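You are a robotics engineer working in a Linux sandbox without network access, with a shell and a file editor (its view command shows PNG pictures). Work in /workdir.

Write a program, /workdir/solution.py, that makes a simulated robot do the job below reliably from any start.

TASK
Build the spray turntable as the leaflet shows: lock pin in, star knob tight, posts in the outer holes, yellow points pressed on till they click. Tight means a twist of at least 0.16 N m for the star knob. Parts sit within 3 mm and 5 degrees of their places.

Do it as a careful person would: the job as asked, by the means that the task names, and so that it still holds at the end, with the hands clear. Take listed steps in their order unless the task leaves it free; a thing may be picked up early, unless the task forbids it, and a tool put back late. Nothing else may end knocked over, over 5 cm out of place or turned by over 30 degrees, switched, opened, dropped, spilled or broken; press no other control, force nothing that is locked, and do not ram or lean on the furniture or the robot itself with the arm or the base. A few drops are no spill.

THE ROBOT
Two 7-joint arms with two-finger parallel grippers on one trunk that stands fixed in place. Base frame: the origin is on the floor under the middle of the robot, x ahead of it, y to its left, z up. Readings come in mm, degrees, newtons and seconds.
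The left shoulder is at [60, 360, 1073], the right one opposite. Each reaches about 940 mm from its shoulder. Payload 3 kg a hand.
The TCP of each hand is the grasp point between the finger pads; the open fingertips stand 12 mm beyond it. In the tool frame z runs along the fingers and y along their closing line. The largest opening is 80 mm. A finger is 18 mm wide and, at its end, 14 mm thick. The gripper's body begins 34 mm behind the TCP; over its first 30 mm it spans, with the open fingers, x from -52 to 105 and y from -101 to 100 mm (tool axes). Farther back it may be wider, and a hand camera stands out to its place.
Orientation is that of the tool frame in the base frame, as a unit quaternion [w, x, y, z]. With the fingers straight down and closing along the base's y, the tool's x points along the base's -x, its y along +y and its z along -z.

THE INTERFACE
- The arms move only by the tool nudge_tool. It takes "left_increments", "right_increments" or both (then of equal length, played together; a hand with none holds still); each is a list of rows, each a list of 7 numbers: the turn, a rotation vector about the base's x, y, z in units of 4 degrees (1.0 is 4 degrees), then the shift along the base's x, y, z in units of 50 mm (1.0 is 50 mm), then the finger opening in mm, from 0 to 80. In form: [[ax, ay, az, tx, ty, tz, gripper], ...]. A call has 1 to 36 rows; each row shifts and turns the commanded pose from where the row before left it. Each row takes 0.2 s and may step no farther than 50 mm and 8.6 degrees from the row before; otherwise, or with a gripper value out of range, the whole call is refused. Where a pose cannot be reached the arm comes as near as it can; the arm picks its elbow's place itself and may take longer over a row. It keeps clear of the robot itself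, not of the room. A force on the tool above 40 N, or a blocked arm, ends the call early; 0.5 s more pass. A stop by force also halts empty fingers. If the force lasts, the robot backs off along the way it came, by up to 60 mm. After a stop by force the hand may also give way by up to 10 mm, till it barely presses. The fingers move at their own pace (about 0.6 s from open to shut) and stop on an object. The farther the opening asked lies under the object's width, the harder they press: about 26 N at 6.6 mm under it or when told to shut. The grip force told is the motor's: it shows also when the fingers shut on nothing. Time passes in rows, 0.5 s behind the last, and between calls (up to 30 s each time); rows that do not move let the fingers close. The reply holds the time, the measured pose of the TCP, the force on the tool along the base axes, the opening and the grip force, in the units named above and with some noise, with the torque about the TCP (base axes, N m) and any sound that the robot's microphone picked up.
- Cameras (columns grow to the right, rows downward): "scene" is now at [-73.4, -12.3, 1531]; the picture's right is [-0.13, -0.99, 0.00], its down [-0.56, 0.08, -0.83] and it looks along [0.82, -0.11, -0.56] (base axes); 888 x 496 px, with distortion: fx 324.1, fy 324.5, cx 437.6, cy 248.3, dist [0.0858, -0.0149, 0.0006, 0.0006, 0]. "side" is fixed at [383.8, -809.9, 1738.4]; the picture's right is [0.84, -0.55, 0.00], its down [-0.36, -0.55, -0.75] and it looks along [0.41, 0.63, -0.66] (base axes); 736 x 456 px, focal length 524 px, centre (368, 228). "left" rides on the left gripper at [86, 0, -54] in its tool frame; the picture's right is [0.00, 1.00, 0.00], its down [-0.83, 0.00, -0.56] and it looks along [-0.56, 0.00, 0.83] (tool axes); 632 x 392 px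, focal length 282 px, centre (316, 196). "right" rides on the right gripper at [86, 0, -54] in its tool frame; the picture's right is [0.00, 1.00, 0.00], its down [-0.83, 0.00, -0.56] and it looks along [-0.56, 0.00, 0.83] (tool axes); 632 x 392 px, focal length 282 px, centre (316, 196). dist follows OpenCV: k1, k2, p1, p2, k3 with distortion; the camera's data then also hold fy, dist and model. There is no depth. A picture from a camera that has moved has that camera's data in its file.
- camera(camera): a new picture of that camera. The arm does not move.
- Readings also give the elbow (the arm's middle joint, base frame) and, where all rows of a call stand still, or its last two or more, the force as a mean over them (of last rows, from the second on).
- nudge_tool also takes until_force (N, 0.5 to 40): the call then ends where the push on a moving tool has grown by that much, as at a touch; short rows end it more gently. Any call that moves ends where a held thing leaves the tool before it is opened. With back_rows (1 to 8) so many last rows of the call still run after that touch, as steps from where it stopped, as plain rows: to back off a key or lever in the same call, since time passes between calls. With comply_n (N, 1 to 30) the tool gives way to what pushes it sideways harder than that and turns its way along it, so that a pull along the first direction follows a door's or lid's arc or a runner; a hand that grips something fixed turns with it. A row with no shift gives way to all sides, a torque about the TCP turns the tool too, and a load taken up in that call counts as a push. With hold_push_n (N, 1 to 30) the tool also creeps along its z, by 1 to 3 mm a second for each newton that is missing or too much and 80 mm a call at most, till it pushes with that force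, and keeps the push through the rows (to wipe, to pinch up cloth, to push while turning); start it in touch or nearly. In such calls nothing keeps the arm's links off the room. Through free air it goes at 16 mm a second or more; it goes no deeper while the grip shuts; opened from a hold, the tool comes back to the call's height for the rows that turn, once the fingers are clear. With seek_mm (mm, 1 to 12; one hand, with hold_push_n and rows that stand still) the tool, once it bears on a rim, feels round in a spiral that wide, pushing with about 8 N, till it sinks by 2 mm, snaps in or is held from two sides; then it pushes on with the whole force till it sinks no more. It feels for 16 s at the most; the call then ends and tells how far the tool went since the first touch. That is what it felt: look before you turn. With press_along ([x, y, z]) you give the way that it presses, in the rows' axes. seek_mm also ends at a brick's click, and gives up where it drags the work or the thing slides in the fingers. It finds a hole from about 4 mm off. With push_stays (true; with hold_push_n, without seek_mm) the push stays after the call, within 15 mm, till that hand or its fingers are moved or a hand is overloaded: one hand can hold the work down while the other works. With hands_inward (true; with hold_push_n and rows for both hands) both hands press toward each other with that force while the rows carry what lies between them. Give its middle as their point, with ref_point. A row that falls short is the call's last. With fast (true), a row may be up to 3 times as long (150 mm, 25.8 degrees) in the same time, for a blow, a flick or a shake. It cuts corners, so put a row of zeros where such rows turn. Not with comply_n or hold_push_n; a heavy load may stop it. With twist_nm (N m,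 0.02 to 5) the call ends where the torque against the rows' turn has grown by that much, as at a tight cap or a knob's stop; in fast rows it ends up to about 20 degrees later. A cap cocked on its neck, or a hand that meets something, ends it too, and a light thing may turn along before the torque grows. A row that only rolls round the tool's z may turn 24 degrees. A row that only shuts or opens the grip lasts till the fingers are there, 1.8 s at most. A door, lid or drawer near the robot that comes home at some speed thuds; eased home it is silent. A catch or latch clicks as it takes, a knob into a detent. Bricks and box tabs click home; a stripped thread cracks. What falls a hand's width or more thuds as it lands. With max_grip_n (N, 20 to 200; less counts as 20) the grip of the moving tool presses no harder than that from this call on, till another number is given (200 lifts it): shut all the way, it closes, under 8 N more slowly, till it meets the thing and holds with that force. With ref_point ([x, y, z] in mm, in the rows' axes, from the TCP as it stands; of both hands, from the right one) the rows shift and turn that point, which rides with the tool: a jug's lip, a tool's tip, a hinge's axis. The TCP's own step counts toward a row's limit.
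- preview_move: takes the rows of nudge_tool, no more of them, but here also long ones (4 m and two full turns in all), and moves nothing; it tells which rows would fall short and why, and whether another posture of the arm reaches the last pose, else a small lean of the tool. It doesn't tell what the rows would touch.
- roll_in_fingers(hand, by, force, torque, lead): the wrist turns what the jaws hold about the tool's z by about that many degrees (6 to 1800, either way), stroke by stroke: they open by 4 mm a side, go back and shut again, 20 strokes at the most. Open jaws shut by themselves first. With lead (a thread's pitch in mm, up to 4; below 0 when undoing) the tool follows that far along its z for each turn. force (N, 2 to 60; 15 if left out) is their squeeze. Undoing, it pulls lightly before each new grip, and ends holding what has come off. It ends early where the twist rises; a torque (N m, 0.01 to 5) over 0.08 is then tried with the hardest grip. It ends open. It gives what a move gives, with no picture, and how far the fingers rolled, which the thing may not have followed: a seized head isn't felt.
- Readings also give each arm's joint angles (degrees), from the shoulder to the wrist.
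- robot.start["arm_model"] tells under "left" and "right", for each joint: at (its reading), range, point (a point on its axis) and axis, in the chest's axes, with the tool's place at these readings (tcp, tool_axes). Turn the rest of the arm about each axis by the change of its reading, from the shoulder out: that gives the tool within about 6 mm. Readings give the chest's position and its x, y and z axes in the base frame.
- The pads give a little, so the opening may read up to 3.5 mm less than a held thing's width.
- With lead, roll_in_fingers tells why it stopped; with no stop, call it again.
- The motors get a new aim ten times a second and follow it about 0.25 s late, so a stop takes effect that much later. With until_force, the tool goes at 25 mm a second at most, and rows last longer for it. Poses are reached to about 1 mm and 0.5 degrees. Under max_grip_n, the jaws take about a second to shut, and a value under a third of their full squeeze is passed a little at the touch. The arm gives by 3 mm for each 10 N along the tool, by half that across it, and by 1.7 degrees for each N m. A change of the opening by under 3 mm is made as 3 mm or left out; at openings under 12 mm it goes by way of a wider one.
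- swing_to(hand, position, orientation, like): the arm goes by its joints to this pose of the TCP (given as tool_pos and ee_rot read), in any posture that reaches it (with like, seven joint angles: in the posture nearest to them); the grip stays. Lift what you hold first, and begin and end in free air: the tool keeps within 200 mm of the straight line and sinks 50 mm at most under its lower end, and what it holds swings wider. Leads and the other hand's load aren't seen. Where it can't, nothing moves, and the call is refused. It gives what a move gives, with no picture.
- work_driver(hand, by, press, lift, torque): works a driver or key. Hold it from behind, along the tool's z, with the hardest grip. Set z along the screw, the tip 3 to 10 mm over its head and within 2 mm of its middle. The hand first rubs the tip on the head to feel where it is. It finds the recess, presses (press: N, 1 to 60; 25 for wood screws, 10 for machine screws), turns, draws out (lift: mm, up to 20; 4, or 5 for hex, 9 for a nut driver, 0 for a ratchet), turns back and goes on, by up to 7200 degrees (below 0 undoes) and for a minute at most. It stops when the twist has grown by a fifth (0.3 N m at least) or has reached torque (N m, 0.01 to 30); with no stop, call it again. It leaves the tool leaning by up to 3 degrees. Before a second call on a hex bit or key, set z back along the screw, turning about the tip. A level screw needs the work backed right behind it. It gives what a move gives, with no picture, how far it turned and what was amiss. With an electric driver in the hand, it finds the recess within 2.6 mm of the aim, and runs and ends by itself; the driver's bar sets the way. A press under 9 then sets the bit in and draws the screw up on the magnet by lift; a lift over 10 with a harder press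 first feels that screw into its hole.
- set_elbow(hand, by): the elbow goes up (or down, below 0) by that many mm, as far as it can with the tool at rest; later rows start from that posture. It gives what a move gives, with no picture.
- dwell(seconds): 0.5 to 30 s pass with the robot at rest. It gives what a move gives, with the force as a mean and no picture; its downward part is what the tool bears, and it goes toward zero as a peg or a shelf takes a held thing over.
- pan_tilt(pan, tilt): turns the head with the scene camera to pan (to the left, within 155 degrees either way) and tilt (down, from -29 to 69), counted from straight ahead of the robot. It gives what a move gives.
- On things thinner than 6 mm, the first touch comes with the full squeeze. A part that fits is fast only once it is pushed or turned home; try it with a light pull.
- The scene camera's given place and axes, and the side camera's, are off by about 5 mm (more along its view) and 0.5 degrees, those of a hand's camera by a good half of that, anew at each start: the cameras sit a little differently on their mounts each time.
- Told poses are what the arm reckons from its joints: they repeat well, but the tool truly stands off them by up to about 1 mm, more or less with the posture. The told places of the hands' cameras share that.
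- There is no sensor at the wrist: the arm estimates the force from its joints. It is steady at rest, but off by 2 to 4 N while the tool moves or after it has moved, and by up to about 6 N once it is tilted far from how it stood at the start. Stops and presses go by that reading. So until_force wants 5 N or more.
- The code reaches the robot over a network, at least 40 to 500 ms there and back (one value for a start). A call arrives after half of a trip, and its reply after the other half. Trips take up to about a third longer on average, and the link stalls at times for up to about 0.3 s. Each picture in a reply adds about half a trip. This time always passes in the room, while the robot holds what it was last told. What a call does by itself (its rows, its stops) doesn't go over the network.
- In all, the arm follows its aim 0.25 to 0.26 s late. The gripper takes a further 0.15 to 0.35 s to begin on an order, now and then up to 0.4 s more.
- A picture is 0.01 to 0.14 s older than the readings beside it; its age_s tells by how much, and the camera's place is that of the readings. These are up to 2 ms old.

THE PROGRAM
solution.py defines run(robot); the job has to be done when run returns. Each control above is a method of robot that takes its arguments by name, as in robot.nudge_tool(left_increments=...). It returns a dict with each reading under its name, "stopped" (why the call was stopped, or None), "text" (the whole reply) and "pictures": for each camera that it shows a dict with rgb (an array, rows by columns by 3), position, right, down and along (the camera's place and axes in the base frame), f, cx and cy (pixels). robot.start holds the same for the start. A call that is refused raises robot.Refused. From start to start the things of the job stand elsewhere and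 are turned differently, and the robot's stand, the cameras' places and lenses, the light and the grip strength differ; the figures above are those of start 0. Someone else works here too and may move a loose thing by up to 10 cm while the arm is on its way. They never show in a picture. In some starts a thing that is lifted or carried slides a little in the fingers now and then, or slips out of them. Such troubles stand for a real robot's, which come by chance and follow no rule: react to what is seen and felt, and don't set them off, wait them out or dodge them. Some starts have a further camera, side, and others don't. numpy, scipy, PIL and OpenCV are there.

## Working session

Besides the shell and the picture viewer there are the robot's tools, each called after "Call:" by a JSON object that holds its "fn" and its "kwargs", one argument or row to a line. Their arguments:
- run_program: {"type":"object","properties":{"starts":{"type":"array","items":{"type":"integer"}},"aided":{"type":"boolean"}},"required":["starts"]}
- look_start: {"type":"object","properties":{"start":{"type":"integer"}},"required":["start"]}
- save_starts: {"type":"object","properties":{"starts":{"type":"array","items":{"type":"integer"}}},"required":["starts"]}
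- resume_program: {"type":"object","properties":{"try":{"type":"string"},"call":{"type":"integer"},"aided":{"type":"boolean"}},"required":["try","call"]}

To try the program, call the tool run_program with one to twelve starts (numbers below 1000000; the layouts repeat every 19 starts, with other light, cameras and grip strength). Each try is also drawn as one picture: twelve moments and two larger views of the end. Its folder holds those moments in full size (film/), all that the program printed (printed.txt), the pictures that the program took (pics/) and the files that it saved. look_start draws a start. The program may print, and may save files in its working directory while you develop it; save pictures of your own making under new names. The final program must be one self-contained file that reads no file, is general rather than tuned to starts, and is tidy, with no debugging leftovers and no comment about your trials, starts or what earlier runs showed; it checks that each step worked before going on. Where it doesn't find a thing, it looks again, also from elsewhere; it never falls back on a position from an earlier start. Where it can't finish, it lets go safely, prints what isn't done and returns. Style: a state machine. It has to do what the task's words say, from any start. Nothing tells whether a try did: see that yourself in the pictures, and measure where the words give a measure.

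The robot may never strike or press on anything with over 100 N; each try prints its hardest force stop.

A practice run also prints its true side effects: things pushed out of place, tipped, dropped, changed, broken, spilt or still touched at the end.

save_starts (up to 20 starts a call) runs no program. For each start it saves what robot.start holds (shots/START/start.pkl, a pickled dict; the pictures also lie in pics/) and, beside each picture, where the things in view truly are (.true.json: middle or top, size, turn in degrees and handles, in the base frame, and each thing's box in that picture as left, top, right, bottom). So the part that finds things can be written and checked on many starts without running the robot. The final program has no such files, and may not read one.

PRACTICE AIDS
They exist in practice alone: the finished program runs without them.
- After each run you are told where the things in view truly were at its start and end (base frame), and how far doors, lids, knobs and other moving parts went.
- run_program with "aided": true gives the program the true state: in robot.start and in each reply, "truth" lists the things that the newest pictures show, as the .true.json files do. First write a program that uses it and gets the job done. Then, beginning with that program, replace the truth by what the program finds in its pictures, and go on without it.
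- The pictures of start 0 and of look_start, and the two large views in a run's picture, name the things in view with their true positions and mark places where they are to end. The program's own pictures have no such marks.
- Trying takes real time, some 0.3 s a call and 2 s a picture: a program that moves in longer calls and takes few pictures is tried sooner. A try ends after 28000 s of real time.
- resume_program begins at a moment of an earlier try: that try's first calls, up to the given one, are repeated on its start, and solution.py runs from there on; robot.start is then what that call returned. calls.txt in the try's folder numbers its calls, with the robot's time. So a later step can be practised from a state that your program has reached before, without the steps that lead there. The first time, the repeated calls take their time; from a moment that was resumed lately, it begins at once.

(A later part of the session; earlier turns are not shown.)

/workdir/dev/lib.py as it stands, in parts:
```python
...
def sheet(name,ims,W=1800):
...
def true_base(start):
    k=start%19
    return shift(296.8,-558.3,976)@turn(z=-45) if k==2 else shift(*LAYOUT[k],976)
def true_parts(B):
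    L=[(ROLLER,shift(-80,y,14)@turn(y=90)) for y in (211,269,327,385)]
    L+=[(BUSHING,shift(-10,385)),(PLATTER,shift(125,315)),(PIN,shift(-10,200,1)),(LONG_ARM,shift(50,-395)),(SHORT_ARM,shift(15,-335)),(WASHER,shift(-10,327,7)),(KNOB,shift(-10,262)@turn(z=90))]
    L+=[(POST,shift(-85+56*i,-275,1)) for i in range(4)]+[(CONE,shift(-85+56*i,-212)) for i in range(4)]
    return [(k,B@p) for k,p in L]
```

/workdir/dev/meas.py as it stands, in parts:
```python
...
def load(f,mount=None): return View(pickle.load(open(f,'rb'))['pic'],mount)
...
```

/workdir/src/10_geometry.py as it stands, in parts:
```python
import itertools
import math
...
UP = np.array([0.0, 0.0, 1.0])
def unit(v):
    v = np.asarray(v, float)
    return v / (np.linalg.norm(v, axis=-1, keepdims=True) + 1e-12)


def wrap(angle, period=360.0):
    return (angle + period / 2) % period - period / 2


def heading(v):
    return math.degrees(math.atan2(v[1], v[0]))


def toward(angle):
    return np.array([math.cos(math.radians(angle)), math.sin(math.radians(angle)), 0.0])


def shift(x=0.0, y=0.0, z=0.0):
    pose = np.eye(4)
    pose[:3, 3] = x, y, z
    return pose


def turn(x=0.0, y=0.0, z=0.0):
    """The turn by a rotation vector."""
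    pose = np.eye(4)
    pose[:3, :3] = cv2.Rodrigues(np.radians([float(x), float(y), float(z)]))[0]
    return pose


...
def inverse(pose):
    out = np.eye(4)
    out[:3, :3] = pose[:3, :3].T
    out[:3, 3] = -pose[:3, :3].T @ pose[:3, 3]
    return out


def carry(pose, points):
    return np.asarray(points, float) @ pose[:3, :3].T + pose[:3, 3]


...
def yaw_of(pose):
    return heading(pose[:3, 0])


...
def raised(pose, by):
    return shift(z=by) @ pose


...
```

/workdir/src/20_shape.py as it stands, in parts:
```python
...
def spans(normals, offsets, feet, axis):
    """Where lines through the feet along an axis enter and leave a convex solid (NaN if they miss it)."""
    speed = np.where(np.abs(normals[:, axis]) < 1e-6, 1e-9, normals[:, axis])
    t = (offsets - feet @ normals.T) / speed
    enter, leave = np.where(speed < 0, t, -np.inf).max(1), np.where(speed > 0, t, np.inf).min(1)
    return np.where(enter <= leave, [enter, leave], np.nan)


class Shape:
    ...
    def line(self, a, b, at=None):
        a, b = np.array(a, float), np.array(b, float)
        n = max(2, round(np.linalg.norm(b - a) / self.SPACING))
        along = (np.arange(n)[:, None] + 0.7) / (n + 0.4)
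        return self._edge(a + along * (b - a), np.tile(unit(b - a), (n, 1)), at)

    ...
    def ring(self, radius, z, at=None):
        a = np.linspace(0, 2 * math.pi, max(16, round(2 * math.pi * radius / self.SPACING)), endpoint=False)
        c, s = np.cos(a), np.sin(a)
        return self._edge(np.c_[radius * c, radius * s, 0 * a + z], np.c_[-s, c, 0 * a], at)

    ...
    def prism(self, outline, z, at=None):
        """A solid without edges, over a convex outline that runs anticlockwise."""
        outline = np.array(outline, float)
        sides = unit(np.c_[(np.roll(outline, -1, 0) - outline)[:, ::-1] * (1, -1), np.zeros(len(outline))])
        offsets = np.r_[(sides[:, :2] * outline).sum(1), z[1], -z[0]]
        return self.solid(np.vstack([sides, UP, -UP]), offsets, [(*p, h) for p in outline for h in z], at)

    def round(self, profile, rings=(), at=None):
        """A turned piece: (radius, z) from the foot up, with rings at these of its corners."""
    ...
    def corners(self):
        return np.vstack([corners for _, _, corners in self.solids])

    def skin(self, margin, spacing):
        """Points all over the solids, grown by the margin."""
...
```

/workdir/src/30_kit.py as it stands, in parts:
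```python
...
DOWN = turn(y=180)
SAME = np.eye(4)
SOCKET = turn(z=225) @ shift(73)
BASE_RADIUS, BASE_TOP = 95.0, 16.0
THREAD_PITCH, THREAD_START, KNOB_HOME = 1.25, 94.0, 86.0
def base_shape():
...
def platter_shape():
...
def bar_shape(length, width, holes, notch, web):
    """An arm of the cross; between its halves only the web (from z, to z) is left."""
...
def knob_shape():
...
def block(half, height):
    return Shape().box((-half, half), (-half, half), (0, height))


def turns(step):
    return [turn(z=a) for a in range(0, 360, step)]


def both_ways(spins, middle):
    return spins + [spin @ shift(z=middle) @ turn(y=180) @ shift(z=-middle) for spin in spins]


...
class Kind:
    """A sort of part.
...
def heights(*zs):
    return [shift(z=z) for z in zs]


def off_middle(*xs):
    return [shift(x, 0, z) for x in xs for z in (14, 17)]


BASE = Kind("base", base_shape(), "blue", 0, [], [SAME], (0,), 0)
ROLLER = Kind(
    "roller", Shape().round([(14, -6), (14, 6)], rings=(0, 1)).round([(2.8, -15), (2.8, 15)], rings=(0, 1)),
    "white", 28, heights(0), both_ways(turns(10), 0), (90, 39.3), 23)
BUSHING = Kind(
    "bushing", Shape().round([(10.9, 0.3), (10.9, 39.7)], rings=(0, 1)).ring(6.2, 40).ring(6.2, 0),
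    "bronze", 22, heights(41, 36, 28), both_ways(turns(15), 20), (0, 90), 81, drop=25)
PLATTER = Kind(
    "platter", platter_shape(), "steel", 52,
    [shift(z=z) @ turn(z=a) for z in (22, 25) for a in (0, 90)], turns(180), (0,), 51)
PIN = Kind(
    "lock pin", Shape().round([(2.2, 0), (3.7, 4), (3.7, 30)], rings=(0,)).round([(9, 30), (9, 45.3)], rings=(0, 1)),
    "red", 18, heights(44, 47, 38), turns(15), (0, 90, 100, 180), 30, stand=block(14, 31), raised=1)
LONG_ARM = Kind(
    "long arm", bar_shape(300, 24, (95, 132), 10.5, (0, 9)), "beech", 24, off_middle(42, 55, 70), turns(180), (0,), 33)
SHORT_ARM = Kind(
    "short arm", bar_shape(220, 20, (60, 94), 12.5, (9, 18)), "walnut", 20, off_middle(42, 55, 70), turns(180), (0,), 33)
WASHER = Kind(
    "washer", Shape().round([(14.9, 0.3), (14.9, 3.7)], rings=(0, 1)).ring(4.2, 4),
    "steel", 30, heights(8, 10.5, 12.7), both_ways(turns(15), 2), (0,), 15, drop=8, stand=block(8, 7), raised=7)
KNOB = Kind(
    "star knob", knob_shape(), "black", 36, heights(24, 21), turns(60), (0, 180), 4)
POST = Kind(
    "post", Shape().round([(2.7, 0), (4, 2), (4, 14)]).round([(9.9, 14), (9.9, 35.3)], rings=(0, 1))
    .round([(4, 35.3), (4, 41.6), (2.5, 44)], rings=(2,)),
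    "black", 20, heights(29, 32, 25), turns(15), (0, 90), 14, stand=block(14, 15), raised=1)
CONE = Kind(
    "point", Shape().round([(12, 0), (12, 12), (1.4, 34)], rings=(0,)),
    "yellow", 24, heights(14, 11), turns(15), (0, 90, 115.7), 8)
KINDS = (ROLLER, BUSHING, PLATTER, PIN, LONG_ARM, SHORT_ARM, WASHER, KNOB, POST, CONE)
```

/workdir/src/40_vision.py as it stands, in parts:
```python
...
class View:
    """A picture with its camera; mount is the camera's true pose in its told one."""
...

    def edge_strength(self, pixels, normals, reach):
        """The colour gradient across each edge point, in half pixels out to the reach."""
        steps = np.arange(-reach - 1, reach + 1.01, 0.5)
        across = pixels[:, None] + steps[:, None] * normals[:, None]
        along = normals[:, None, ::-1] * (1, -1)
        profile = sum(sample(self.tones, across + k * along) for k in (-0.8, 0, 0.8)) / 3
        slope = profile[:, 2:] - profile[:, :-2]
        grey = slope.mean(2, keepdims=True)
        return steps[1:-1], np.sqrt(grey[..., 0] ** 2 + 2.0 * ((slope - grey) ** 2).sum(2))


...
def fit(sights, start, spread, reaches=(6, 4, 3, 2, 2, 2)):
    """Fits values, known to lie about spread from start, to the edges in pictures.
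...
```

```bash
cd /workdir; python3 - <<'E'
p='src/30_kit.py'; s=open(p).read()
a=s.index('BASE = Kind(')
s=s[:a]+'''BASE = Kind("base", base_shape(), "blue", 0, [], [SAME], (0,), 0)
ROLLER = Kind(
    "roller",
    Shape().round([(13.2, -6), (14, -5.2), (14, 5.2), (13.2, 6)], rings=(1, 2))
    .round([(2.2, -15), (2.85, -14.4), (2.85, 14.4), (2.2, 15)], rings=(0, 3)),
    "white", 28, [shift(x) @ turn(y=90) for x in (-3, -6)], both_ways(turns(10), 0), (90, 39.3), lead=23)
BUSHING = Kind(
    "bushing", Shape().round([(10.3, 0), (10.8, 0.5), (10.8, 39.5), (10.3, 40)], rings=(1, 2)).ring(6.1, 40).ring(6.1, 0),
    "bronze", 22, heights(41, 36, 28), both_ways(turns(15), 20), (0, 90), lead=81, drop=25)
PLATTER = Kind(
    "platter", platter_shape(), "steel", 52,
    [shift(z=z) @ turn(z=a) for z in (22, 25) for a in (0, 90)], turns(180), (0,), lead=51)
PIN = Kind(
    "lock pin",
    Shape().round([(2.2, 0), (3.7, 4), (3.7, 30)], rings=(0,)).round([(8.9, 30), (8.9, 44.2), (7.2, 46)], rings=(0, 2)),
    "red", 18, heights(44, 47, 38), turns(15), (0, 90, 100, 180), lead=30, stand=block(14, 31), raised=1)
LONG_ARM = Kind(
    "long arm", bar_shape(300, 24, (95, 132), 10.5, (0, 9)),
    "beech", 24, off_middle(42, 55, 70), turns(180), (0,), lead=33)
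SHORT_ARM = Kind(
    "short arm", bar_shape(220, 20, (60, 94), 12.5, (9, 18)),
    "walnut", 20, off_middle(42, 55, 70), turns(180), (0,), lead=33)
WASHER = Kind(
    "washer", Shape().round([(14.4, 0), (14.8, 0.4), (14.8, 3.6), (14.4, 4)], rings=(1, 2)).ring(4.2, 4).ring(4.2, 0),
    "steel", 30, heights(8, 10.5, 12.7), both_ways(turns(15), 2), (0,), lead=15, drop=8, stand=block(8, 7), raised=7)
KNOB = Kind("star knob", knob_shape(), "black", 36, heights(24, 21), turns(60), (0, 180), lead=4)
POST = Kind(
    "post",
    Shape().round([(2.7, 0), (3.9, 2), (3.9, 14)]).round([(9.85, 14.2), (9.85, 34.4), (8.5, 35.8)], rings=(0, 1))
    .round([(3.9, 35.8), (3.9, 41.5), (2.8, 44)], rings=(2,)),
    "black", 20, heights(29, 32, 25), turns(15), (0, 90), lead=14, stand=block(14, 15), raised=1)
CONE = Kind(
    "point", Shape().round([(12, 0), (12, 12.8), (0.9, 34)], rings=(0,)),
    "yellow", 24, heights(14, 11), turns(15), (0, 90, 117.6), lead=8)
KINDS = (ROLLER, BUSHING, PLATTER, PIN, LONG_ARM, SHORT_ARM, WASHER, KNOB, POST, CONE)


@dataclass(eq=False)
class Part:
    """A thing on the bench; once it is mounted, its pose is counted from its host."""
    kind: Kind
    local: np.ndarray
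    host: "Part" = None

    @property
    def pose(self):
        return self.local if self.host is None else self.host.pose @ self.local

    def carries(self, other):
        return other is self or (other.host is not None and self.carries(other.host))


@dataclass(eq=False)
class Step:
    """A picture of the leaflet: a part goes to its seat on the part of an earlier step."""
    name: str
    kind: Kind
    host: "Step"
    seat: np.ndarray
    part: Part = None
    tries: int = 0


def leaflet_steps(base):
    foot = Step("base", BASE, None, SAME, base)
    platter = Step("platter on the bushing", PLATTER, foot, shift(z=46))
    long_arm = Step("long arm in the hub", LONG_ARM, platter, shift(z=18) @ turn(z=90))
    short_arm = Step("short arm in the hub", SHORT_ARM, platter, shift(z=18))
    holes = [(short_arm, 94), (long_arm, 132), (long_arm, -132), (short_arm, -94)]
    posts = [Step(f"post {i + 1} in its outer hole", POST, arm, shift(x, 0, 4)) for i, (arm, x) in enumerate(holes)]
    forks = [turn(z=angle) @ shift(62, 0, 32) @ turn(y=90) for angle in (0, 90, 270, 180)]
    return [
        *(Step(f"roller {i + 1} in its fork", ROLLER, foot, seat) for i, seat in enumerate(forks)),
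        Step("bushing on the spindle", BUSHING, foot, shift(z=BASE_TOP)),
        platter,
        Step("lock pin in", PIN, foot, SOCKET @ shift(z=24)),
        long_arm,
        short_arm,
        Step("washer on the spindle", WASHER, foot, shift(z=82)),
        Step("star knob tight", KNOB, foot, shift(z=THREAD_START)),
        *posts,
        *(Step(f"point {i + 1} clicked on", CONE, post, shift(z=36)) for i, post in enumerate(posts)),
    ]
'''
open(p,'w').write(s)
E
cat > src/35_hand.py <<'E'
# ----------------------------------------------------------------------------
# The hand, in the tool's frame
# ----------------------------------------------------------------------------

CAMERA = shift(86, 0, -54.5) @ turn(y=-34.25) @ turn(z=90)
SIDEWAYS = np.array([[0.0, 0, 1, 0], [1, 0, 0, 0], [0, 1, 0, 0], [0, 0, 0, 1]])


def fingers_shape(opening, tips=8.85):
    """The fingers, with the edges that the hand's camera sees of them."""
    shape = Shape()
    for side in (SAME, turn(z=180)):
        at = side @ shift(y=opening / 2) @ SIDEWAYS
        shape.prism([(0, -6.3), (15.5, -6.3), (14.2, tips), (0, tips)], (-9, 9), at)
        shape.prism([(13, -18), (25, -20), (15.5, -6.3), (8, -6.3)], (-9, 9), at)
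        shape.prism([(10, -34), (26, -34), (25, -18), (10, -18)], (-10, 10), at)
    edges = [((9, 1.5, 8.85), (9, 14.2, 8.85)), ((9, 9.2, 8.85), (9, 9.3, -5.3)), ((9, 14.2, 7.8), (9, 14.3, -5.3)),
             ((-8.4, 1.5, -6.3), (-8.4, 8, -6.3)), ((-8.4, 8, -6.3), (9, 8.1, -6.3)),
             ((9, 15.5, -6.3), (9, 24.5, -20)), ((-8.4, 8, -7.3), (-8.4, 12.5, -16))]
    for side, ends in itertools.product((1, -1), edges):
        shape.line(*[(x, side * (opening / 2 + y), z) for x, y, z in ends])
    return shape


def body_shape():
    shape = Shape().prism([(-31, -100), (31, -100), (20, -34), (-20, -34)], (-101, 101), turn(x=90))
    shape.box((-52, -30), (-16, 16), (-82, -44), edges=False).box((77, 109), (-14, 14), (-82, -50), edges=False)
    shape.box((25, 78), (-8, 8), (-100, -65), edges=False)
    return shape.round([(52, -250), (48, -100)])


@functools.lru_cache(maxsize=None)
def hand_points(opening, finger_margin, body_margin):
    fingers = fingers_shape(opening, tips=12).skin(finger_margin, 4)
    return np.vstack([fingers, body_shape().skin(body_margin, 8)]).astype(np.float32)
E
sed -i 's/^import itertools/import functools\nimport itertools/' src/10_geometry.py
cat > src/50_room.py <<'E'
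# ----------------------------------------------------------------------------
# Room to move: heights over the bench, the arms' reach, and ways between poses
# ----------------------------------------------------------------------------

BOARD_X, BOARD_Y = (-145, 215), (-430, 430)
LEAFLET = Shape().prism([(131, 0), (305, 0), (305, 314), (280, 314), (131, 60)], (-210, 210), turn(x=90))
OUT_OF_REACH = 50.0


class Room:
    """The height of the things on the bench, as a grid in the base's frame."""
    CELL = 1.5
    CORNER = np.array([-330.0, -660.0])
    COUNT = (500, 880)

    def __init__(self, bench, things):
        self.bench = bench
        x, y = (self.CORNER[i] + self.CELL * np.arange(self.COUNT[i]) for i in (0, 1))
        self.cells = np.stack(np.broadcast_arrays(x[:, None], y, 0.0), -1)
        off_board = np.maximum(np.abs(y) - BOARD_Y[1] - 15, x[:, None] - BOARD_X[1] - 15)
        self.heights = np.where(off_board > 80, 160, np.maximum(0.4 * off_board, 0)).astype(np.float32)
        self.heights[x < BOARD_X[0] - 30] = 0
        for shape, pose in things:
            for solid in Shape().add(shape, inverse(bench) @ pose, edges=False).solids:
                self._stack(*solid)

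    def _stack(self, normals, offsets, corners):
        low = np.maximum((corners.min(0)[:2] - self.CORNER) // self.CELL, 0).astype(int)
        high = np.maximum((corners.max(0)[:2] - self.CORNER) // self.CELL + 2, 0).astype(int)
        patch = np.s_[low[0]:high[0], low[1]:high[1]]
        feet = self.cells[patch]
        tops = spans(normals, offsets, feet.reshape(-1, 3), 2)[1]
        self.heights[patch] = np.fmax(self.heights[patch], tops.reshape(feet.shape[:2]))

    def lift(self, poses, points):
        """How far each pose has to rise for the points to be clear; below 0 where they are."""
        local = (inverse(self.bench) @ np.reshape(poses, (-1, 4, 4))).astype(np.float32)
        places = local[:, :3, :3] @ points.T.astype(np.float32) + local[:, :3, 3:]
        i, j = (np.clip(((places[:, k] - self.CORNER[k]) / self.CELL + 0.5).astype(int), 0, self.COUNT[k] - 1)
                for k in (0, 1))
        return (self.heights[i, j] - places[:, 2]).max(1)


class Reach:
    """How hard it is for an arm to hold its tool at poses, from a model of its wrist."""
    TOOL_LENGTH, WRIST_OFFSET = 207.0, 88.0

    def __init__(self, model, chest):
        self.shoulder = chest + model["point"][0]
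        self.roll_range = model["range"][6]
        self.roll_sense = -math.copysign(1, np.dot(model["axis"][6], model["tool_axes"][2])) * -1

    def roll(self, poses):
        """The last joint's angle, and the place of the wrist."""
        poses = np.reshape(poses, (-1, 4, 4))
        x, z = poses[:, :3, 0], poses[:, :3, 2]
        flange = poses[:, :3, 3] - self.TOOL_LENGTH * z
        back = self.shoulder - flange
        back = unit(back - z * (back * z).sum(1, keepdims=True))
        angle = self.roll_sense * np.degrees(np.arctan2((np.cross(back, x) * z).sum(1), (back * x).sum(1)))
        middle = np.mean(self.roll_range)
        return wrap(angle - middle) + middle, flange + self.WRIST_OFFSET * back

    def strain(self, poses, level):
        poses = np.reshape(poses, (-1, 4, 4))
        roll, wrist = self.roll(poses)
        stretch = np.linalg.norm(wrist - self.shoulder, axis=1)
        spare = np.minimum(roll - self.roll_range[0], self.roll_range[1] - roll)
        lean = np.degrees(np.arccos(np.clip(-poses[:, 2, 2], -1, 1)))
        beyond = np.max([stretch - 708, 235 - stretch, 14 - spare, lean - 56, level + 110 - wrist[:, 2]], axis=0)
        cost = (np.maximum(stretch - 660, 0) / 30) ** 2 + (np.maximum(310 - stretch, 0) / 40) ** 2
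        cost += (np.maximum(50 - spare, 0) / 30) ** 2 + (roll / 200) ** 2 + (lean / 20) ** 2 + lean / 40
        return cost + (beyond > 0) * (OUT_OF_REACH + beyond)


def leaning(yaw, lean):
    """The tool turned by yaw and then leant by a level rotation vector."""
    return turn(lean[0], lean[1]) @ turn(z=yaw) @ DOWN


def yaw_and_lean(tool):
    axis = np.cross(-UP, tool[:3, 2])
    lean = unit(axis) * math.degrees(math.atan2(np.linalg.norm(axis), -tool[2, 2]))
    return yaw_of(turn(*-lean) @ tool @ DOWN), lean


def route(room, reach, start, end, points):
    """Poses that lead from above start to above end, with the points clear of the room."""
    (yaw, lean), (end_yaw, end_lean) = yaw_and_lean(start), yaw_and_lean(end)
    a, b = start[:3, 3], end[:3, 3]
    inward = unit((reach.shoulder - (a + b) / 2) * (1, 1, 0))
    short_way = wrap(end_yaw - yaw)
    options = []
    for swing, bow in itertools.product((short_way, short_way - math.copysign(360, short_way)), (0, 70, 150, -70)):
        length = max(np.linalg.norm(b - a) + 2 * abs(bow), 3 * abs(swing), 3 * np.linalg.norm(end_lean - lean))
        t = np.linspace(0, 1, int(length / 12) + 2)
        poses = np.array([leaning(yaw + s * swing, lean + s * (end_lean - lean)) for s in t])
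        poses[:, :3, 3] = a + t[:, None] * (b - a) + np.sin(math.pi * t)[:, None] * bow * inward
        z = poses[:, 2, 3] + np.maximum(room.lift(poses, points), 0)
        z = (z - 0.8 * length * np.abs(t - t[:, None])).max(1)
        poses[:, 2, 3] = np.minimum(np.maximum.accumulate(z), np.maximum.accumulate(z[::-1])[::-1])
        cost = reach.strain(poses, room.bench[2, 3]).max() + length / 200 + z.max() / 60
        options.append((cost, poses))
    return min(options, key=lambda option: option[0])[1]


def viewpoints(reach, room, target, yaw, distance):
    """The easiest pose from which the hand's camera sees a point past the fingers, and its cost."""
    out = heading(target - reach.shoulder)
    poses, costs = [], []
    for swing, lean, farther in itertools.product((0, 25, -25, 50, -50), range(-20, 41, 10), (0, 40, 80)):
        tool = leaning(yaw + swing, lean * toward(out - 90))
        seen = carry(CAMERA, (distance + farther) * unit([0, -0.15, 1]))
        tool[:3, 3] = target - tool[:3, :3] @ seen
        poses.append(tool)
        costs.append(abs(swing) / 20 + farther / 40)
    costs = np.array(costs) + reach.strain(poses, room.bench[2, 3])
    low = np.array(poses)[:, 2, 3] < room.bench[2, 3] + 150
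    costs += OUT_OF_REACH * (low | (room.lift(poses, hand_points(80, 20, 20)) > 0))
    return poses[costs.argmin()], costs.min()
E
cat > src/55_plan.py <<'E'
# ----------------------------------------------------------------------------
# Choosing a grasp that suits both where a part lies and where it has to go
# ----------------------------------------------------------------------------

OPEN_BY, LET_GO_BY = 14, 9
LOOK_FROM = 45.0
STROKE = 60


@dataclass
class Move:
    """The tool stands at grip in the part's frame; the part goes from source to goal."""
    cost: float
    arm: "Arm"
    grip: np.ndarray
    source: np.ndarray
    goal: np.ndarray


@functools.lru_cache(maxsize=None)
def grips_of(kind):
    """Poses of the tool in the part's frame, each with what it costs in firmness."""
    grips = []
    for (rank, hold), tilt, back in itertools.product(enumerate(kind.holds), range(-70, 71, 10), (0, 4)):
        cost = 0.5 * rank / len(kind.holds) * 2 + back / 3 + abs(tilt) / 100
        grips.append((cost, hold @ turn(y=tilt) @ DOWN @ shift(z=-back)))
    return sorted(grips, key=lambda grip: grip[0])


def stand_costs(room, reach, tools, opening, rise):
    """What it costs to have the open hand at each of these poses, and to rise from there."""
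    tools, level = np.array(tools), room.bench[2, 3]
    costs = np.maximum(reach.strain(tools, level), reach.strain(raised(tools, rise), level))
    for finger_margin, body_margin, penalty in ((0.5, 2.5, OUT_OF_REACH), (1.5, 5, 1.2), (3, 10, 0.5)):
        open_to = np.flatnonzero(costs < OUT_OF_REACH)
        points = hand_points(min(80, opening), finger_margin, body_margin)
        costs[open_to] += penalty * (room.lift(tools[open_to], points) > 0)
    return costs


def best_source(room, reach, kind, pose, grip):
    poses = pose @ np.array(kind.spins)
    costs = stand_costs(room, reach, poses @ grip, kind.width + OPEN_BY, LOOK_FROM)
    return costs.min(), poses[costs.argmin()]


def best_goal(room, reach, kind, seat, grip, mounting):
    """The best of the part's like poses at its seat; it may end above it by as much as it may drop."""
    drops = np.linspace(0, kind.drop, 7) if mounting and kind.drop else [0.0]
    poses = np.array([raised(seat @ spin, drop) for drop in drops for spin in kind.spins])
    rise = kind.lead + 10 if mounting else 20
    costs = np.repeat(np.array(drops) / max(kind.drop, 1), len(kind.spins)) * 2
    for twist_by in (0, -STROKE / 2, -STROKE) if mounting and kind is KNOB else (0,):
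        tools = poses @ turn(z=twist_by) @ grip
        each = stand_costs(room, reach, tools, kind.width + LET_GO_BY, rise - drops[-1] / 2)
        worst = each if twist_by == 0 else np.maximum(worst, each)
    costs += worst
    return costs.min(), poses[costs.argmin()]


def best_move(arms, kind, pose, room_there, seat, room_here, mounting):
    best = Move(OUT_OF_REACH, None, None, None, None)
    for arm, (cost, grip) in itertools.product(arms, grips_of(kind)):
        cost += arm.fee
        if cost < best.cost:
            taking, source = best_source(room_there, arm.reach, kind, pose, grip)
            if cost + taking < best.cost:
                placing, goal = best_goal(room_here, arm.reach, kind, seat, grip, mounting)
                if cost + taking + placing < best.cost:
                    best = Move(cost + taking + placing, arm, grip, source, goal)
    return best if best.arm else None
E
cat > dev/t2.py <<'E'
exec(open('/workdir/dev/lib.py').read())
s=pickle.load(open('/workdir/shots/0/start.pkl','rb'))
class A:
    def __init__(o,h): o.name=h; o.fee=0; o.reach=Reach(s['arm_model'][h],np.array([0,0,1073.]))
arms=[A('left'),A('right')]
for a in arms:
    T=DOWN.copy(); T[:3,3]=s[a.name+'_tool_pos']; print(a.reach.roll(T),s[a.name+'_joint angles'][6])
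print(len(hand_points(40,.5,2.5)))
def go(B):
    base=Part(BASE,B); loose=[Part(k,p) for k,p in true_parts(B)]; parts=[base]+loose
    fixed=[(LEAFLET,B)]+[(p.kind.stand,raised(p.pose,-p.kind.raised)) for p in loose if p.kind.stand]
    for st in leaflet_steps(base):
        t=time.time(); seat=st.host.part.pose@st.seat; opts=[]
        there=Room(B,fixed+[(p.kind.shape,p.pose) for p in parts])
        for p in [p for p in parts if p.kind is st.kind and p.host is None]:
            here=Room(B,fixed+[(q.kind.shape,q.pose) for q in parts if q is not p])
            m=best_move(arms,p.kind,p.pose,there,seat,here,True)
            if m: opts.append((m.cost,m,p,here))
        if opts:
            _,m,p,here=min(opts,key=lambda o:o[0])
            d=lambda T:'yaw %4.0f lean %2.0f q7 %4.0f'%(yaw_and_lean(T)[0],np.linalg.norm(yaw_and_lean(T)[1]),m.arm.reach.roll(T)[0][0])
            pts=np.vstack([hand_points(round(p.kind.width),8,10),carry(inverse(m.grip),p.kind.shape.skin(7,6))])
            r=route(here,m.arm.reach,m.source@m.grip,m.goal@m.grip,pts)
            print('%-26s %5.1f %-5s'%(st.name,m.cost,m.arm.name),m.grip[:3,3],d(m.source@m.grip),'|',d(m.goal@m.grip),'drop %.0f'%(m.goal[2,3]-seat[2,3]),'way z %.0f %.0f %.0f strain %.1f'%(r[0,2,3]-976,r[:,2,3].max()-976,r[-1,2,3]-976,m.arm.reach.strain(r,976).max()),'%.1fs'%(time.time()-t))
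        else:
            p=[p for p in parts if p.kind is st.kind and p.host is None][0]; print('%-26s NONE'%st.name)
        p.host=st.host.part; p.local=st.seat if p.kind is not KNOB else shift(z=86); st.part=p
for k in sys.argv[1:]: print('start',k); go(true_base(int(k)))
E
python3 dev/t2.py 1 0
```

```text
(array([12.37]), array([[ 497.94,  263.95, 1479.4 ]])) 12.3
(array([26.13]), array([[ 376.89, -204.55, 1513.8 ]])) 23.4
3541
start 1
roller 1 in its fork         3.6 left  [1. 0. 0.] yaw    0 lean  0 q7    1 | yaw    0 lean  0 q7   33 drop 0 way z 32 79 62 strain 0.0 0.7s
roller 2 in its fork         3.6 left  [1. 0. 0.] yaw    0 lean  0 q7    8 | yaw  -90 lean  0 q7  -59 drop 0 way z 32 72 63 strain 0.1 0.4s
roller 3 in its fork         3.6 left  [1. 0. 0.] yaw    0 lean  0 q7   15 | yaw  -90 lean  0 q7  -50 drop 0 way z 33 125 80 strain 0.1 0.3s
roller 4 in its fork         3.6 left  [1. 0. 0.] yaw    0 lean  0 q7   22 | yaw   -0 lean  0 q7   39 drop 0 way z 32 63 63 strain 0.0 0.2s
bushing on the spindle       0.0 left  [ 0.  0. 41.] yaw    0 lean  0 q7    1 | yaw  -45 lean  0 q7   -9 drop 0 way z 48 145 145 strain 0.0 0.2s
platter on the bushing       1.5 left  [ 0.  0. 22.] yaw  -90 lean  0 q7  -83 | yaw  -90 lean  0 q7  -54 drop 0 way z 114 162 117 strain 0.2 0.2s
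lock pin in                  0.3 left  [ 0.  0. 47.] yaw  -15 lean  0 q7    5 | yaw  -45 lean  0 q7   -3 drop 0 way z 85 118 108 strain 0.0 0.2s
long arm in the hub          0.2 right [42.  0. 17.] yaw    0 lean  0 q7   -6 | yaw   90 lean  0 q7  -56 drop 0 way z 32 150 121 strain 0.1 0.2s
short arm in the hub         0.5 right [55.  0. 17.] yaw    0 lean  0 q7   -1 | yaw    0 lean  0 q7   28 drop 0 way z 38 112 112 strain 0.0 0.2s
washer on the spindle        1.3 left  [ 0.   0.  12.7] yaw    0 lean  0 q7    7 | yaw  -30 lean  0 q7    6 drop 3 way z 38 117 117 strain 0.0 0.5s
star knob tight              0.0 left  [ 0.  0. 24.] yaw  -30 lean  0 q7  -16 | yaw    0 lean  0 q7   36 drop 0 way z 42 128 128 strain 0.0 0.2s
post 1 in its outer hole     0.1 right [ 0.  0. 29.] yaw    0 lean  0 q7    5 | yaw   15 lean  0 q7   12 drop 0 way z 51 118 118 strain 0.1 0.5s
post 2 in its outer hole     0.0 right [ 0.  0. 29.] yaw    0 lean  0 q7    5 | yaw   45 lean  0 q7   -5 drop 0 way z 51 149 118 strain 0.0 0.4s
post 3 in its outer hole     0.0 right [ 0.  0. 29.] yaw    0 lean  0 q7    6 | yaw   15 lean  0 q7    5 drop 0 way z 51 118 118 strain 0.0 0.3s
post 4 in its outer hole     0.0 right [ 0.  0. 29.] yaw    0 lean  0 q7    6 | yaw   30 lean  0 q7    6 drop 0 way z 51 118 118 strain 0.0 0.2s
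point 1 clicked on           0.8 right [ 0.  0. 14.] yaw   15 lean  0 q7   -1 | yaw   30 lean  0 q7   -3 drop 0 way z 48 133 132 strain 0.2 0.4s
point 2 clicked on           0.6 right [ 0.  0. 14.] yaw   15 lean  0 q7   -3 | yaw   45 lean  0 q7   -5 drop 0 way z 69 134 125 strain 0.0 0.3s
point 3 clicked on           0.5 right [ 0.  0. 14.] yaw  -15 lean  0 q7   26 | yaw   15 lean  0 q7    5 drop 0 way z 70 133 132 strain 0.0 0.3s
point 4 clicked on           2.8 right [ 0.  0. 14.] yaw    0 lean 10 q7   11 | yaw   30 lean 10 q7    6 drop 0 way z 71 159 132 strain 0.5 0.2s
start 0
roller 1 in its fork       NONE
roller 2 in its fork       NONE
roller 3 in its fork       NONE
roller 4 in its fork         4.5 left  [0.94 0.   0.69] yaw    0 lean 10 q7    6 | yaw   -0 lean 10 q7   36 drop 0 way z 32 63 63 strain 0.8 0.2s
bushing on the spindle       6.5 left  [ 0.  0. 41.] yaw    0 lean 20 q7    5 | yaw  -30 lean 20 q7    3 drop 8 way z 48 145 145 strain 3.7 0.5s
platter on the bushing       9.8 left  [ 0.  0. 25.] yaw  180 lean 30 q7 -169 | yaw  180 lean 30 q7 -143 drop 0 way z 117 165 120 strain 4.0 0.2s
lock pin in                  4.8 left  [ 0.  0. 47.] yaw   45 lean 20 q7   67 | yaw  -45 lean 20 q7   -8 drop 0 way z 85 108 108 strain 2.1 0.3s
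long arm in the hub          4.1 right [42.  0. 17.] yaw    0 lean 10 q7   -9 | yaw   90 lean 10 q7  -66 drop 0 way z 37 152 121 strain 2.2 0.3s
short arm in the hub         2.2 right [42.  0. 17.] yaw    0 lean  0 q7   -5 | yaw  180 lean  0 q7 -157 drop 0 way z 24 121 112 strain 0.6 0.2s
washer on the spindle        6.9 left  [ 0.   0.  12.7] yaw  -15 lean 20 q7   -6 | yaw  -30 lean 20 q7    3 drop 4 way z 36 117 117 strain 3.0 0.5s
star knob tight              7.5 left  [ 0.  0. 24.] yaw  -30 lean 30 q7  -18 | yaw    0 lean 30 q7   36 drop 0 way z 40 128 128 strain 3.6 0.2s
post 1 in its outer hole     7.3 right [ 0.  0. 29.] yaw    0 lean 20 q7    0 | yaw -165 lean 20 q7 -176 drop 0 way z 51 118 118 strain 5.0 1.0s
post 2 in its outer hole     4.5 right [ 0.  0. 32.] yaw    0 lean 20 q7    0 | yaw   30 lean 20 q7    0 drop 0 way z 54 152 121 strain 1.9 0.7s
post 3 in its outer hole     0.0 right [ 0.  0. 29.] yaw    0 lean  0 q7    0 | yaw   15 lean  0 q7   -3 drop 0 way z 51 118 118 strain 0.0 0.2s
post 4 in its outer hole     1.4 right [ 0.  0. 29.] yaw    0 lean 10 q7    0 | yaw    0 lean 10 q7   25 drop 0 way z 51 148 118 strain 0.6 0.2s
point 1 clicked on           9.4 right [ 2.    0.   17.46] yaw   60 lean 30 q7  -55 | yaw  180 lean 30 q7 -158 drop 0 way z 50 141 135 strain 4.2 0.5s
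point 2 clicked on           5.6 right [-1.37  0.   17.76] yaw    0 lean 20 q7    6 | yaw   30 lean 20 q7    0 drop 0 way z 79 138 135 strain 2.0 0.4s
point 3 clicked on           0.6 right [ 0.  0. 14.] yaw  -15 lean  0 q7   20 | yaw   15 lean  0 q7   -3 drop 0 way z 70 133 132 strain 0.2 0.2s
point 4 clicked on           3.1 right [ 0.  0. 14.] yaw    0 lean 10 q7    5 | yaw   30 lean 10 q7   -5 drop 0 way z 71 159 132 strain 0.9 0.2s
```

```bash
cd /workdir; sed -i 's/for x in (-3, -6)\]/for x in (3, 6)]/' src/30_kit.py; sed -i 's/self.roll_sense = -math.copysign(1, np.dot(model\["axis"\]\[6\], model\["tool_axes"\]\[2\])) \* -1/self.roll_sense = math.copysign(1, np.dot(model["axis"][6], model["tool_axes"][2]))/' src/50_room.py; python3 dev/t2.py 0 | grep -E "start|roller"; python3 dev/t2.py 11 2 | tail -n +4
```

```text
start 0
roller 1 in its fork         6.4 right [6.76 0.   1.37] yaw    0 lean 20 q7   41 | yaw    0 lean 20 q7   22 drop 0 way z 37 85 69 strain 1.6 0.6s
roller 2 in its fork         2.9 left  [6. 0. 0.] yaw    0 lean 10 q7    6 | yaw  -91 lean 14 q7  -63 drop 0 way z 37 79 68 strain 1.2 0.3s
roller 3 in its fork         5.3 right [9.94 0.   0.69] yaw   -1 lean 14 q7   42 | yaw   90 lean 10 q7  -74 drop 0 way z 41 81 72 strain 2.2 0.3s
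roller 4 in its fork         1.5 left  [3. 0. 0.] yaw    0 lean 10 q7   11 | yaw   -0 lean 10 q7   36 drop 0 way z 34 65 64 strain 0.8 0.1s
start 11
roller 1 in its fork         8.4 right [6.76 0.   1.37] yaw    0 lean 20 q7   44 | yaw    0 lean 20 q7   25 drop 0 way z 37 85 69 strain 2.4 0.5s
roller 2 in its fork         2.1 left  [3. 0. 0.] yaw    0 lean 10 q7    1 | yaw  -90 lean 10 q7  -65 drop 0 way z 34 74 65 strain 1.5 0.3s
roller 3 in its fork        10.0 right [9.46 0.   2.  ] yaw   -3 lean 31 q7   52 | yaw   90 lean 30 q7  -74 drop 0 way z 40 81 70 strain 4.0 0.3s
roller 4 in its fork         1.1 left  [3. 0. 0.] yaw    0 lean 10 q7    7 | yaw   -0 lean 10 q7   33 drop 0 way z 34 65 64 strain 0.5 0.1s
bushing on the spindle       4.8 left  [ 0.  0. 41.] yaw    0 lean 20 q7    1 | yaw  -30 lean 20 q7   -0 drop 8 way z 48 145 145 strain 1.9 0.4s
platter on the bushing       7.3 left  [ 0.  0. 25.] yaw    0 lean 20 q7    6 | yaw    0 lean 20 q7   32 drop 0 way z 50 129 120 strain 2.1 0.2s
lock pin in                  2.5 left  [ 0.  0. 47.] yaw  -15 lean 10 q7    1 | yaw  -30 lean 10 q7    5 drop 0 way z 85 118 108 strain 1.5 0.2s
long arm in the hub          5.8 right [42.  0. 17.] yaw    0 lean 20 q7   -6 | yaw   90 lean 20 q7  -64 drop 0 way z 39 155 121 strain 3.3 0.2s
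short arm in the hub         2.6 right [42.  0. 17.] yaw    0 lean  0 q7   -1 | yaw  180 lean  0 q7 -154 drop 0 way z 30 121 112 strain 1.0 0.2s
washer on the spindle        5.5 left  [ 0.   0.  12.7] yaw    0 lean 20 q7    6 | yaw  -30 lean 20 q7   -0 drop 4 way z 40 117 117 strain 1.7 0.4s
star knob tight              4.0 left  [ 0.  0. 24.] yaw  -30 lean 20 q7  -21 | yaw    0 lean 20 q7   31 drop 0 way z 40 128 128 strain 2.2 0.2s
post 1 in its outer hole     9.2 right [ 0.  0. 29.] yaw    0 lean 30 q7    5 | yaw   30 lean 30 q7   -9 drop 0 way z 51 118 118 strain 4.2 0.7s
post 2 in its outer hole     6.3 right [ 0.  0. 32.] yaw    0 lean 20 q7    4 | yaw   30 lean 20 q7    4 drop 0 way z 54 150 121 strain 3.7 0.5s
post 3 in its outer hole     0.2 right [ 0.  0. 29.] yaw    0 lean  0 q7    5 | yaw   15 lean  0 q7    1 drop 0 way z 51 118 118 strain 0.2 0.2s
post 4 in its outer hole     0.0 right [ 0.  0. 29.] yaw    0 lean  0 q7    4 | yaw   30 lean  0 q7   -2 drop 0 way z 59 123 118 strain 0.0 0.1s
point 1 clicked on          10.5 right [ 2.    0.   17.46] yaw   60 lean 30 q7  -50 | yaw -165 lean 30 q7 -172 drop 0 way z 43 141 135 strain 5.2 0.4s
point 2 clicked on           9.3 right [ 2.    0.   17.46] yaw  -60 lean 30 q7   69 | yaw -165 lean 30 q7 -159 drop 0 way z 26 141 135 strain 4.0 0.3s
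point 3 clicked on           1.0 right [ 0.  0. 14.] yaw  -15 lean  0 q7   24 | yaw   15 lean  0 q7    1 drop 0 way z 70 133 132 strain 0.5 0.2s
point 4 clicked on           3.3 right [ 0.  0. 14.] yaw    0 lean 10 q7    9 | yaw   30 lean 10 q7   -2 drop 0 way z 71 159 132 strain 1.1 0.1s
start 2
roller 1 in its fork         1.1 right [6. 0. 0.] yaw  -45 lean  0 q7   52 | yaw  -45 lean  0 q7    4 drop 0 way z 37 77 68 strain 0.1 0.5s
roller 2 in its fork         1.7 right [6. 0. 0.] yaw  -45 lean  0 q7   57 | yaw   45 lean 10 q7  -74 drop 0 way z 37 77 68 strain 0.6 0.4s
roller 3 in its fork         2.0 right [6. 0. 0.] yaw  -45 lean  0 q7   61 | yaw -135 lean 10 q7   84 drop 0 way z 37 132 85 strain 0.9 0.3s
roller 4 in its fork         8.4 right [9.94 0.   0.69] yaw  135 lean 10 q7 -135 | yaw  133 lean 22 q7 -169 drop 0 way z 41 71 71 strain 3.1 0.2s
bushing on the spindle       0.7 right [ 0.  0. 41.] yaw   15 lean  0 q7   -6 | yaw   -0 lean  0 q7  -40 drop 0 way z 48 145 145 strain 0.0 0.3s
platter on the bushing       2.7 right [ 0.  0. 22.] yaw  -45 lean  0 q7   38 | yaw  -45 lean  0 q7    5 drop 0 way z 114 162 117 strain 0.0 0.2s
lock pin in                  1.9 right [ 0.  0. 47.] yaw  -15 lean 10 q7    7 | yaw  -45 lean 10 q7   -5 drop 0 way z 85 118 108 strain 0.5 0.2s
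long arm in the hub          0.5 right [42.  0. 17.] yaw  -45 lean  0 q7  -43 | yaw   45 lean  0 q7  -77 drop 0 way z 32 150 121 strain 0.1 0.1s
short arm in the hub         0.5 right [55.  0. 17.] yaw  -45 lean  0 q7  -39 | yaw  -45 lean  0 q7    4 drop 0 way z 38 112 112 strain 0.0 0.1s
washer on the spindle        1.4 right [ 0.   0.  12.7] yaw   -0 lean  0 q7    5 | yaw  -45 lean  0 q7    5 drop 3 way z 28 117 117 strain 0.0 0.4s
star knob tight              0.1 right [ 0.  0. 24.] yaw  -15 lean  0 q7   14 | yaw   15 lean  0 q7  -55 drop 0 way z 42 128 128 strain 0.1 0.1s
post 1 in its outer hole     0.0 right [ 0.  0. 29.] yaw  -60 lean  0 q7  -22 | yaw  -45 lean  0 q7    4 drop 0 way z 51 118 118 strain 0.0 0.3s
post 2 in its outer hole     0.0 right [ 0.  0. 29.] yaw  -60 lean  0 q7  -27 | yaw  -15 lean  0 q7   -3 drop 0 way z 51 149 118 strain 0.0 0.2s
post 3 in its outer hole     0.0 right [ 0.  0. 29.] yaw  -45 lean  0 q7  -32 | yaw  -60 lean  0 q7   -4 drop 0 way z 51 118 118 strain 0.0 0.2s
post 4 in its outer hole     2.0 right [ 0.  0. 29.] yaw -135 lean 10 q7   41 | yaw  -45 lean 10 q7    7 drop 0 way z 51 118 118 strain 1.5 0.2s
point 1 clicked on           0.5 right [ 0.  0. 14.] yaw  -75 lean  0 q7    1 | yaw  -45 lean  0 q7    4 drop 0 way z 21 133 131 strain 0.0 0.3s
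point 2 clicked on           1.2 right [ 0.  0. 14.] yaw -105 lean  0 q7   26 | yaw  -15 lean  0 q7   -3 drop 0 way z 87 134 132 strain 0.0 0.3s
point 3 clicked on           2.9 right [ 0.  0. 14.] yaw  -60 lean 10 q7  -11 | yaw  -15 lean 10 q7  -49 drop 0 way z 43 134 132 strain 0.6 0.2s
point 4 clicked on           3.6 right [ 0.69  0.   17.94] yaw -120 lean 10 q7   34 | yaw  -45 lean 10 q7    8 drop 0 way z 86 136 135 strain 0.9 0.1s
```

```bash
cd /workdir; python3 - <<'E'
p='src/40_vision.py'; s=open(p).read()
s=s.replace('''    def edge_strength(self''','''    def silhouette(self, shape, pose):
        mask = np.zeros(self.size[::-1], np.uint8)
        for _, _, corners in shape.solids:
            seen = carry(inverse(self.pose) @ pose, corners)
            if seen[:, 2].max() > 5:
                pixels = np.clip(self.pixels(seen), -5000, 5000)
                cv2.fillConvexPoly(mask, cv2.convexHull(np.int32(pixels * 8)), 1, shift=3)
        return mask > 0

    def edge_strength(self''')
open(p,'w').write(s)
E
cat > dev/c1.py <<'E'
exec(open('/workdir/dev/lib.py').read())
import matplotlib; matplotlib.use('Agg'); import matplotlib.pyplot as plt
E
python3 dev/c1.py 2>&1 | tail -1
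cat > dev/c1.py <<'E'
exec(open('/workdir/dev/lib.py').read())
stats={}; ims=[]
for i in range(19):
    s=pickle.load(open(f'/workdir/shots/{i}/start.pkl','rb')); B=true_base(i); P=true_parts(B)
    for h in ('left','right'):
        v=View(s['pictures'][h]); sh=fingers_shape(80)
        r,q=fit([(v,sh,lambda x:inverse(CAMERA@shift(*x)),())],np.zeros(3),[3]*3,(20,14,9,6,4,3,2,2))
        v=View(s['pictures'][h],shift(*r)); 
        blind=cv2.dilate(v.silhouette(sh,v.told@inverse(CAMERA)).astype(np.uint8),np.ones((7,7)))>0
        lg=np.log(cv2.GaussianBlur(v.rgb,(0,0),.8)+6); f=np.dstack([lg.mean(2),lg[...,0]-lg[...,1],lg[...,2]-lg[...,1]])
        board=v.silhouette(Shape().box((-135,120),(-420,420),(-1,0)),B)&~blind
        if board.sum()<3000: continue
        ref=np.median(f[board],0); stats.setdefault('ref',[]).append(ref[None])
        allm=np.zeros_like(board)
        for k,p in P+[(BASE,B)]:
            m=v.silhouette(k.shape,p); allm|=m
            if k.stand:
                st=v.silhouette(k.stand,raised(p,-k.raised)); allm|=st
                top=Shape(); top.solids=[x for x in k.shape.solids if x[2][:,2].min()>10 or k is WASHER]; m=v.silhouette(top,p)
                e=(cv2.erode((st&~m).astype(np.uint8),np.ones((5,5)))>0)&~blind
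                if e.sum()>10: stats.setdefault('stand',[]).append(f[e]-ref)
            e=(cv2.erode(m.astype(np.uint8),np.ones((7,7)))>0)&~blind
            if e.sum()>20: stats.setdefault(k.name,[]).append(f[e]-ref)
        e=board&~(cv2.dilate(allm.astype(np.uint8),np.ones((9,9)))>0); stats.setdefault('board',[]).append((f[e]-ref)[::20])
        if i in (0,2,9,13,5,16): ims.append(v.rgb[::-1,::-1,::-1].astype(np.uint8)[::1,::1])
for k,L in stats.items():
    A=np.vstack([x[np.random.randint(0,len(x),200)] for x in L]); med=np.array([np.median(x,0) for x in L])
    print('%-10s n=%3d'%(k,len(L)),' '.join(str(np.percentile(A[:,j],[3,15,50,85,97])) for j in range(3)),'| med range',med.min(0),med.max(0))
sheet('a',[cv2.resize(i,None,fx=.7,fy=.7,interpolation=cv2.INTER_AREA) for i in ims])
E
python3 dev/c1.py
```

```text
ModuleNotFoundError: No module named 'matplotlib'
ref        n= 38 [4.4  4.45 4.56 4.7  4.76] [0.11 0.14 0.2  0.23 0.24] [-0.3  -0.28 -0.25 -0.22 -0.19] | med range [ 4.28  0.08 -0.31] [ 4.91  0.28 -0.19]
roller     n=125 [0.24 0.45 0.69 0.8  0.87] [-0.17 -0.16 -0.15 -0.13 -0.12] [0.16 0.17 0.19 0.2  0.22] | med range [ 0.21 -0.17  0.16] [ 0.91 -0.12  0.22]
bushing    n= 31 [-2.14 -1.17 -0.92 -0.42  0.23] [0.16 0.26 0.41 0.48 0.63] [-0.8  -0.72 -0.61 -0.29 -0.06] | med range [-1.07  0.29 -0.7 ] [-0.59  0.46 -0.34]
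platter    n= 38 [-0.29  0.01  0.25  0.58  0.79] [-0.15 -0.13 -0.12 -0.11 -0.08] [0.15 0.17 0.19 0.21 0.22] | med range [-0.07 -0.21  0.15] [ 0.7  -0.09  0.23]
stand      n=134 [-0.47 -0.25 -0.02  0.21  0.34] [-0.06 -0.04 -0.02  0.02  0.05] [-0.11 -0.04 -0.    0.03  0.05] | med range [-0.62 -0.07 -0.19] [0.37 0.09 0.05]
lock pin   n= 34 [-0.45 -0.24 -0.05  0.05  0.15] [0.49 0.7  0.79 0.92 0.97] [0.04 0.12 0.16 0.17 0.19] | med range [-0.23  0.57  0.06] [0.08 0.93 0.19]
washer     n= 34 [-0.25 -0.13  0.11  0.59  0.85] [-0.18 -0.12 -0.1  -0.06 -0.04] [0.06 0.1  0.16 0.19 0.22] | med range [-0.37 -0.21  0.08] [ 0.83 -0.05  0.24]
star knob  n= 37 [-1.35 -0.92 -0.68 -0.52 -0.34] [-0.14 -0.13 -0.11 -0.08 -0.01] [0.08 0.17 0.2  0.22 0.24] | med range [-1.06 -0.14  0.16] [-0.29 -0.06  0.23]
base       n= 37 [-0.78 -0.35 -0.13  0.03  0.46] [-0.46 -0.39 -0.33 -0.26  0.02] [0.21 0.36 0.41 0.45 0.52] | med range [-0.25 -0.37  0.35] [-0.01 -0.26  0.45]
board      n= 38 [-0.26 -0.1   0.05  0.14  0.19] [-0.01 -0.01  0.    0.02  0.03] [-0.04 -0.02 -0.01  0.01  0.02] | med range [ 0.    0.   -0.01] [ 0.11  0.01 -0.  ]
long arm   n= 24 [-0.4  -0.1   0.48  0.61  0.67] [-0.08 -0.05 -0.02  0.02  0.05] [-0.09 -0.05  0.02  0.05  0.07] | med range [-0.21 -0.08 -0.04] [0.63 0.03 0.05]
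short arm  n= 24 [-1.06 -0.74 -0.    0.17  0.33] [-0.02  0.06  0.1   0.23  0.28] [-0.29 -0.2  -0.    0.06  0.14] | med range [-0.78  0.03 -0.11] [0.17 0.15 0.09]
post       n= 92 [-1.31 -1.13 -0.8  -0.51 -0.22] [-0.16 -0.14 -0.1  -0.03  0.03] [-0.04  0.1   0.19  0.23  0.25] | med range [-1.33 -0.15 -0.03] [-0.56  0.02  0.24]
point      n=105 [-0.26 -0.06  0.18  0.35  0.47] [-0.03 -0.    0.03  0.05  0.07] [-0.88 -0.84 -0.78 -0.71 -0.58] | med range [-0.23 -0.04 -0.87] [ 0.51  0.08 -0.65]
```

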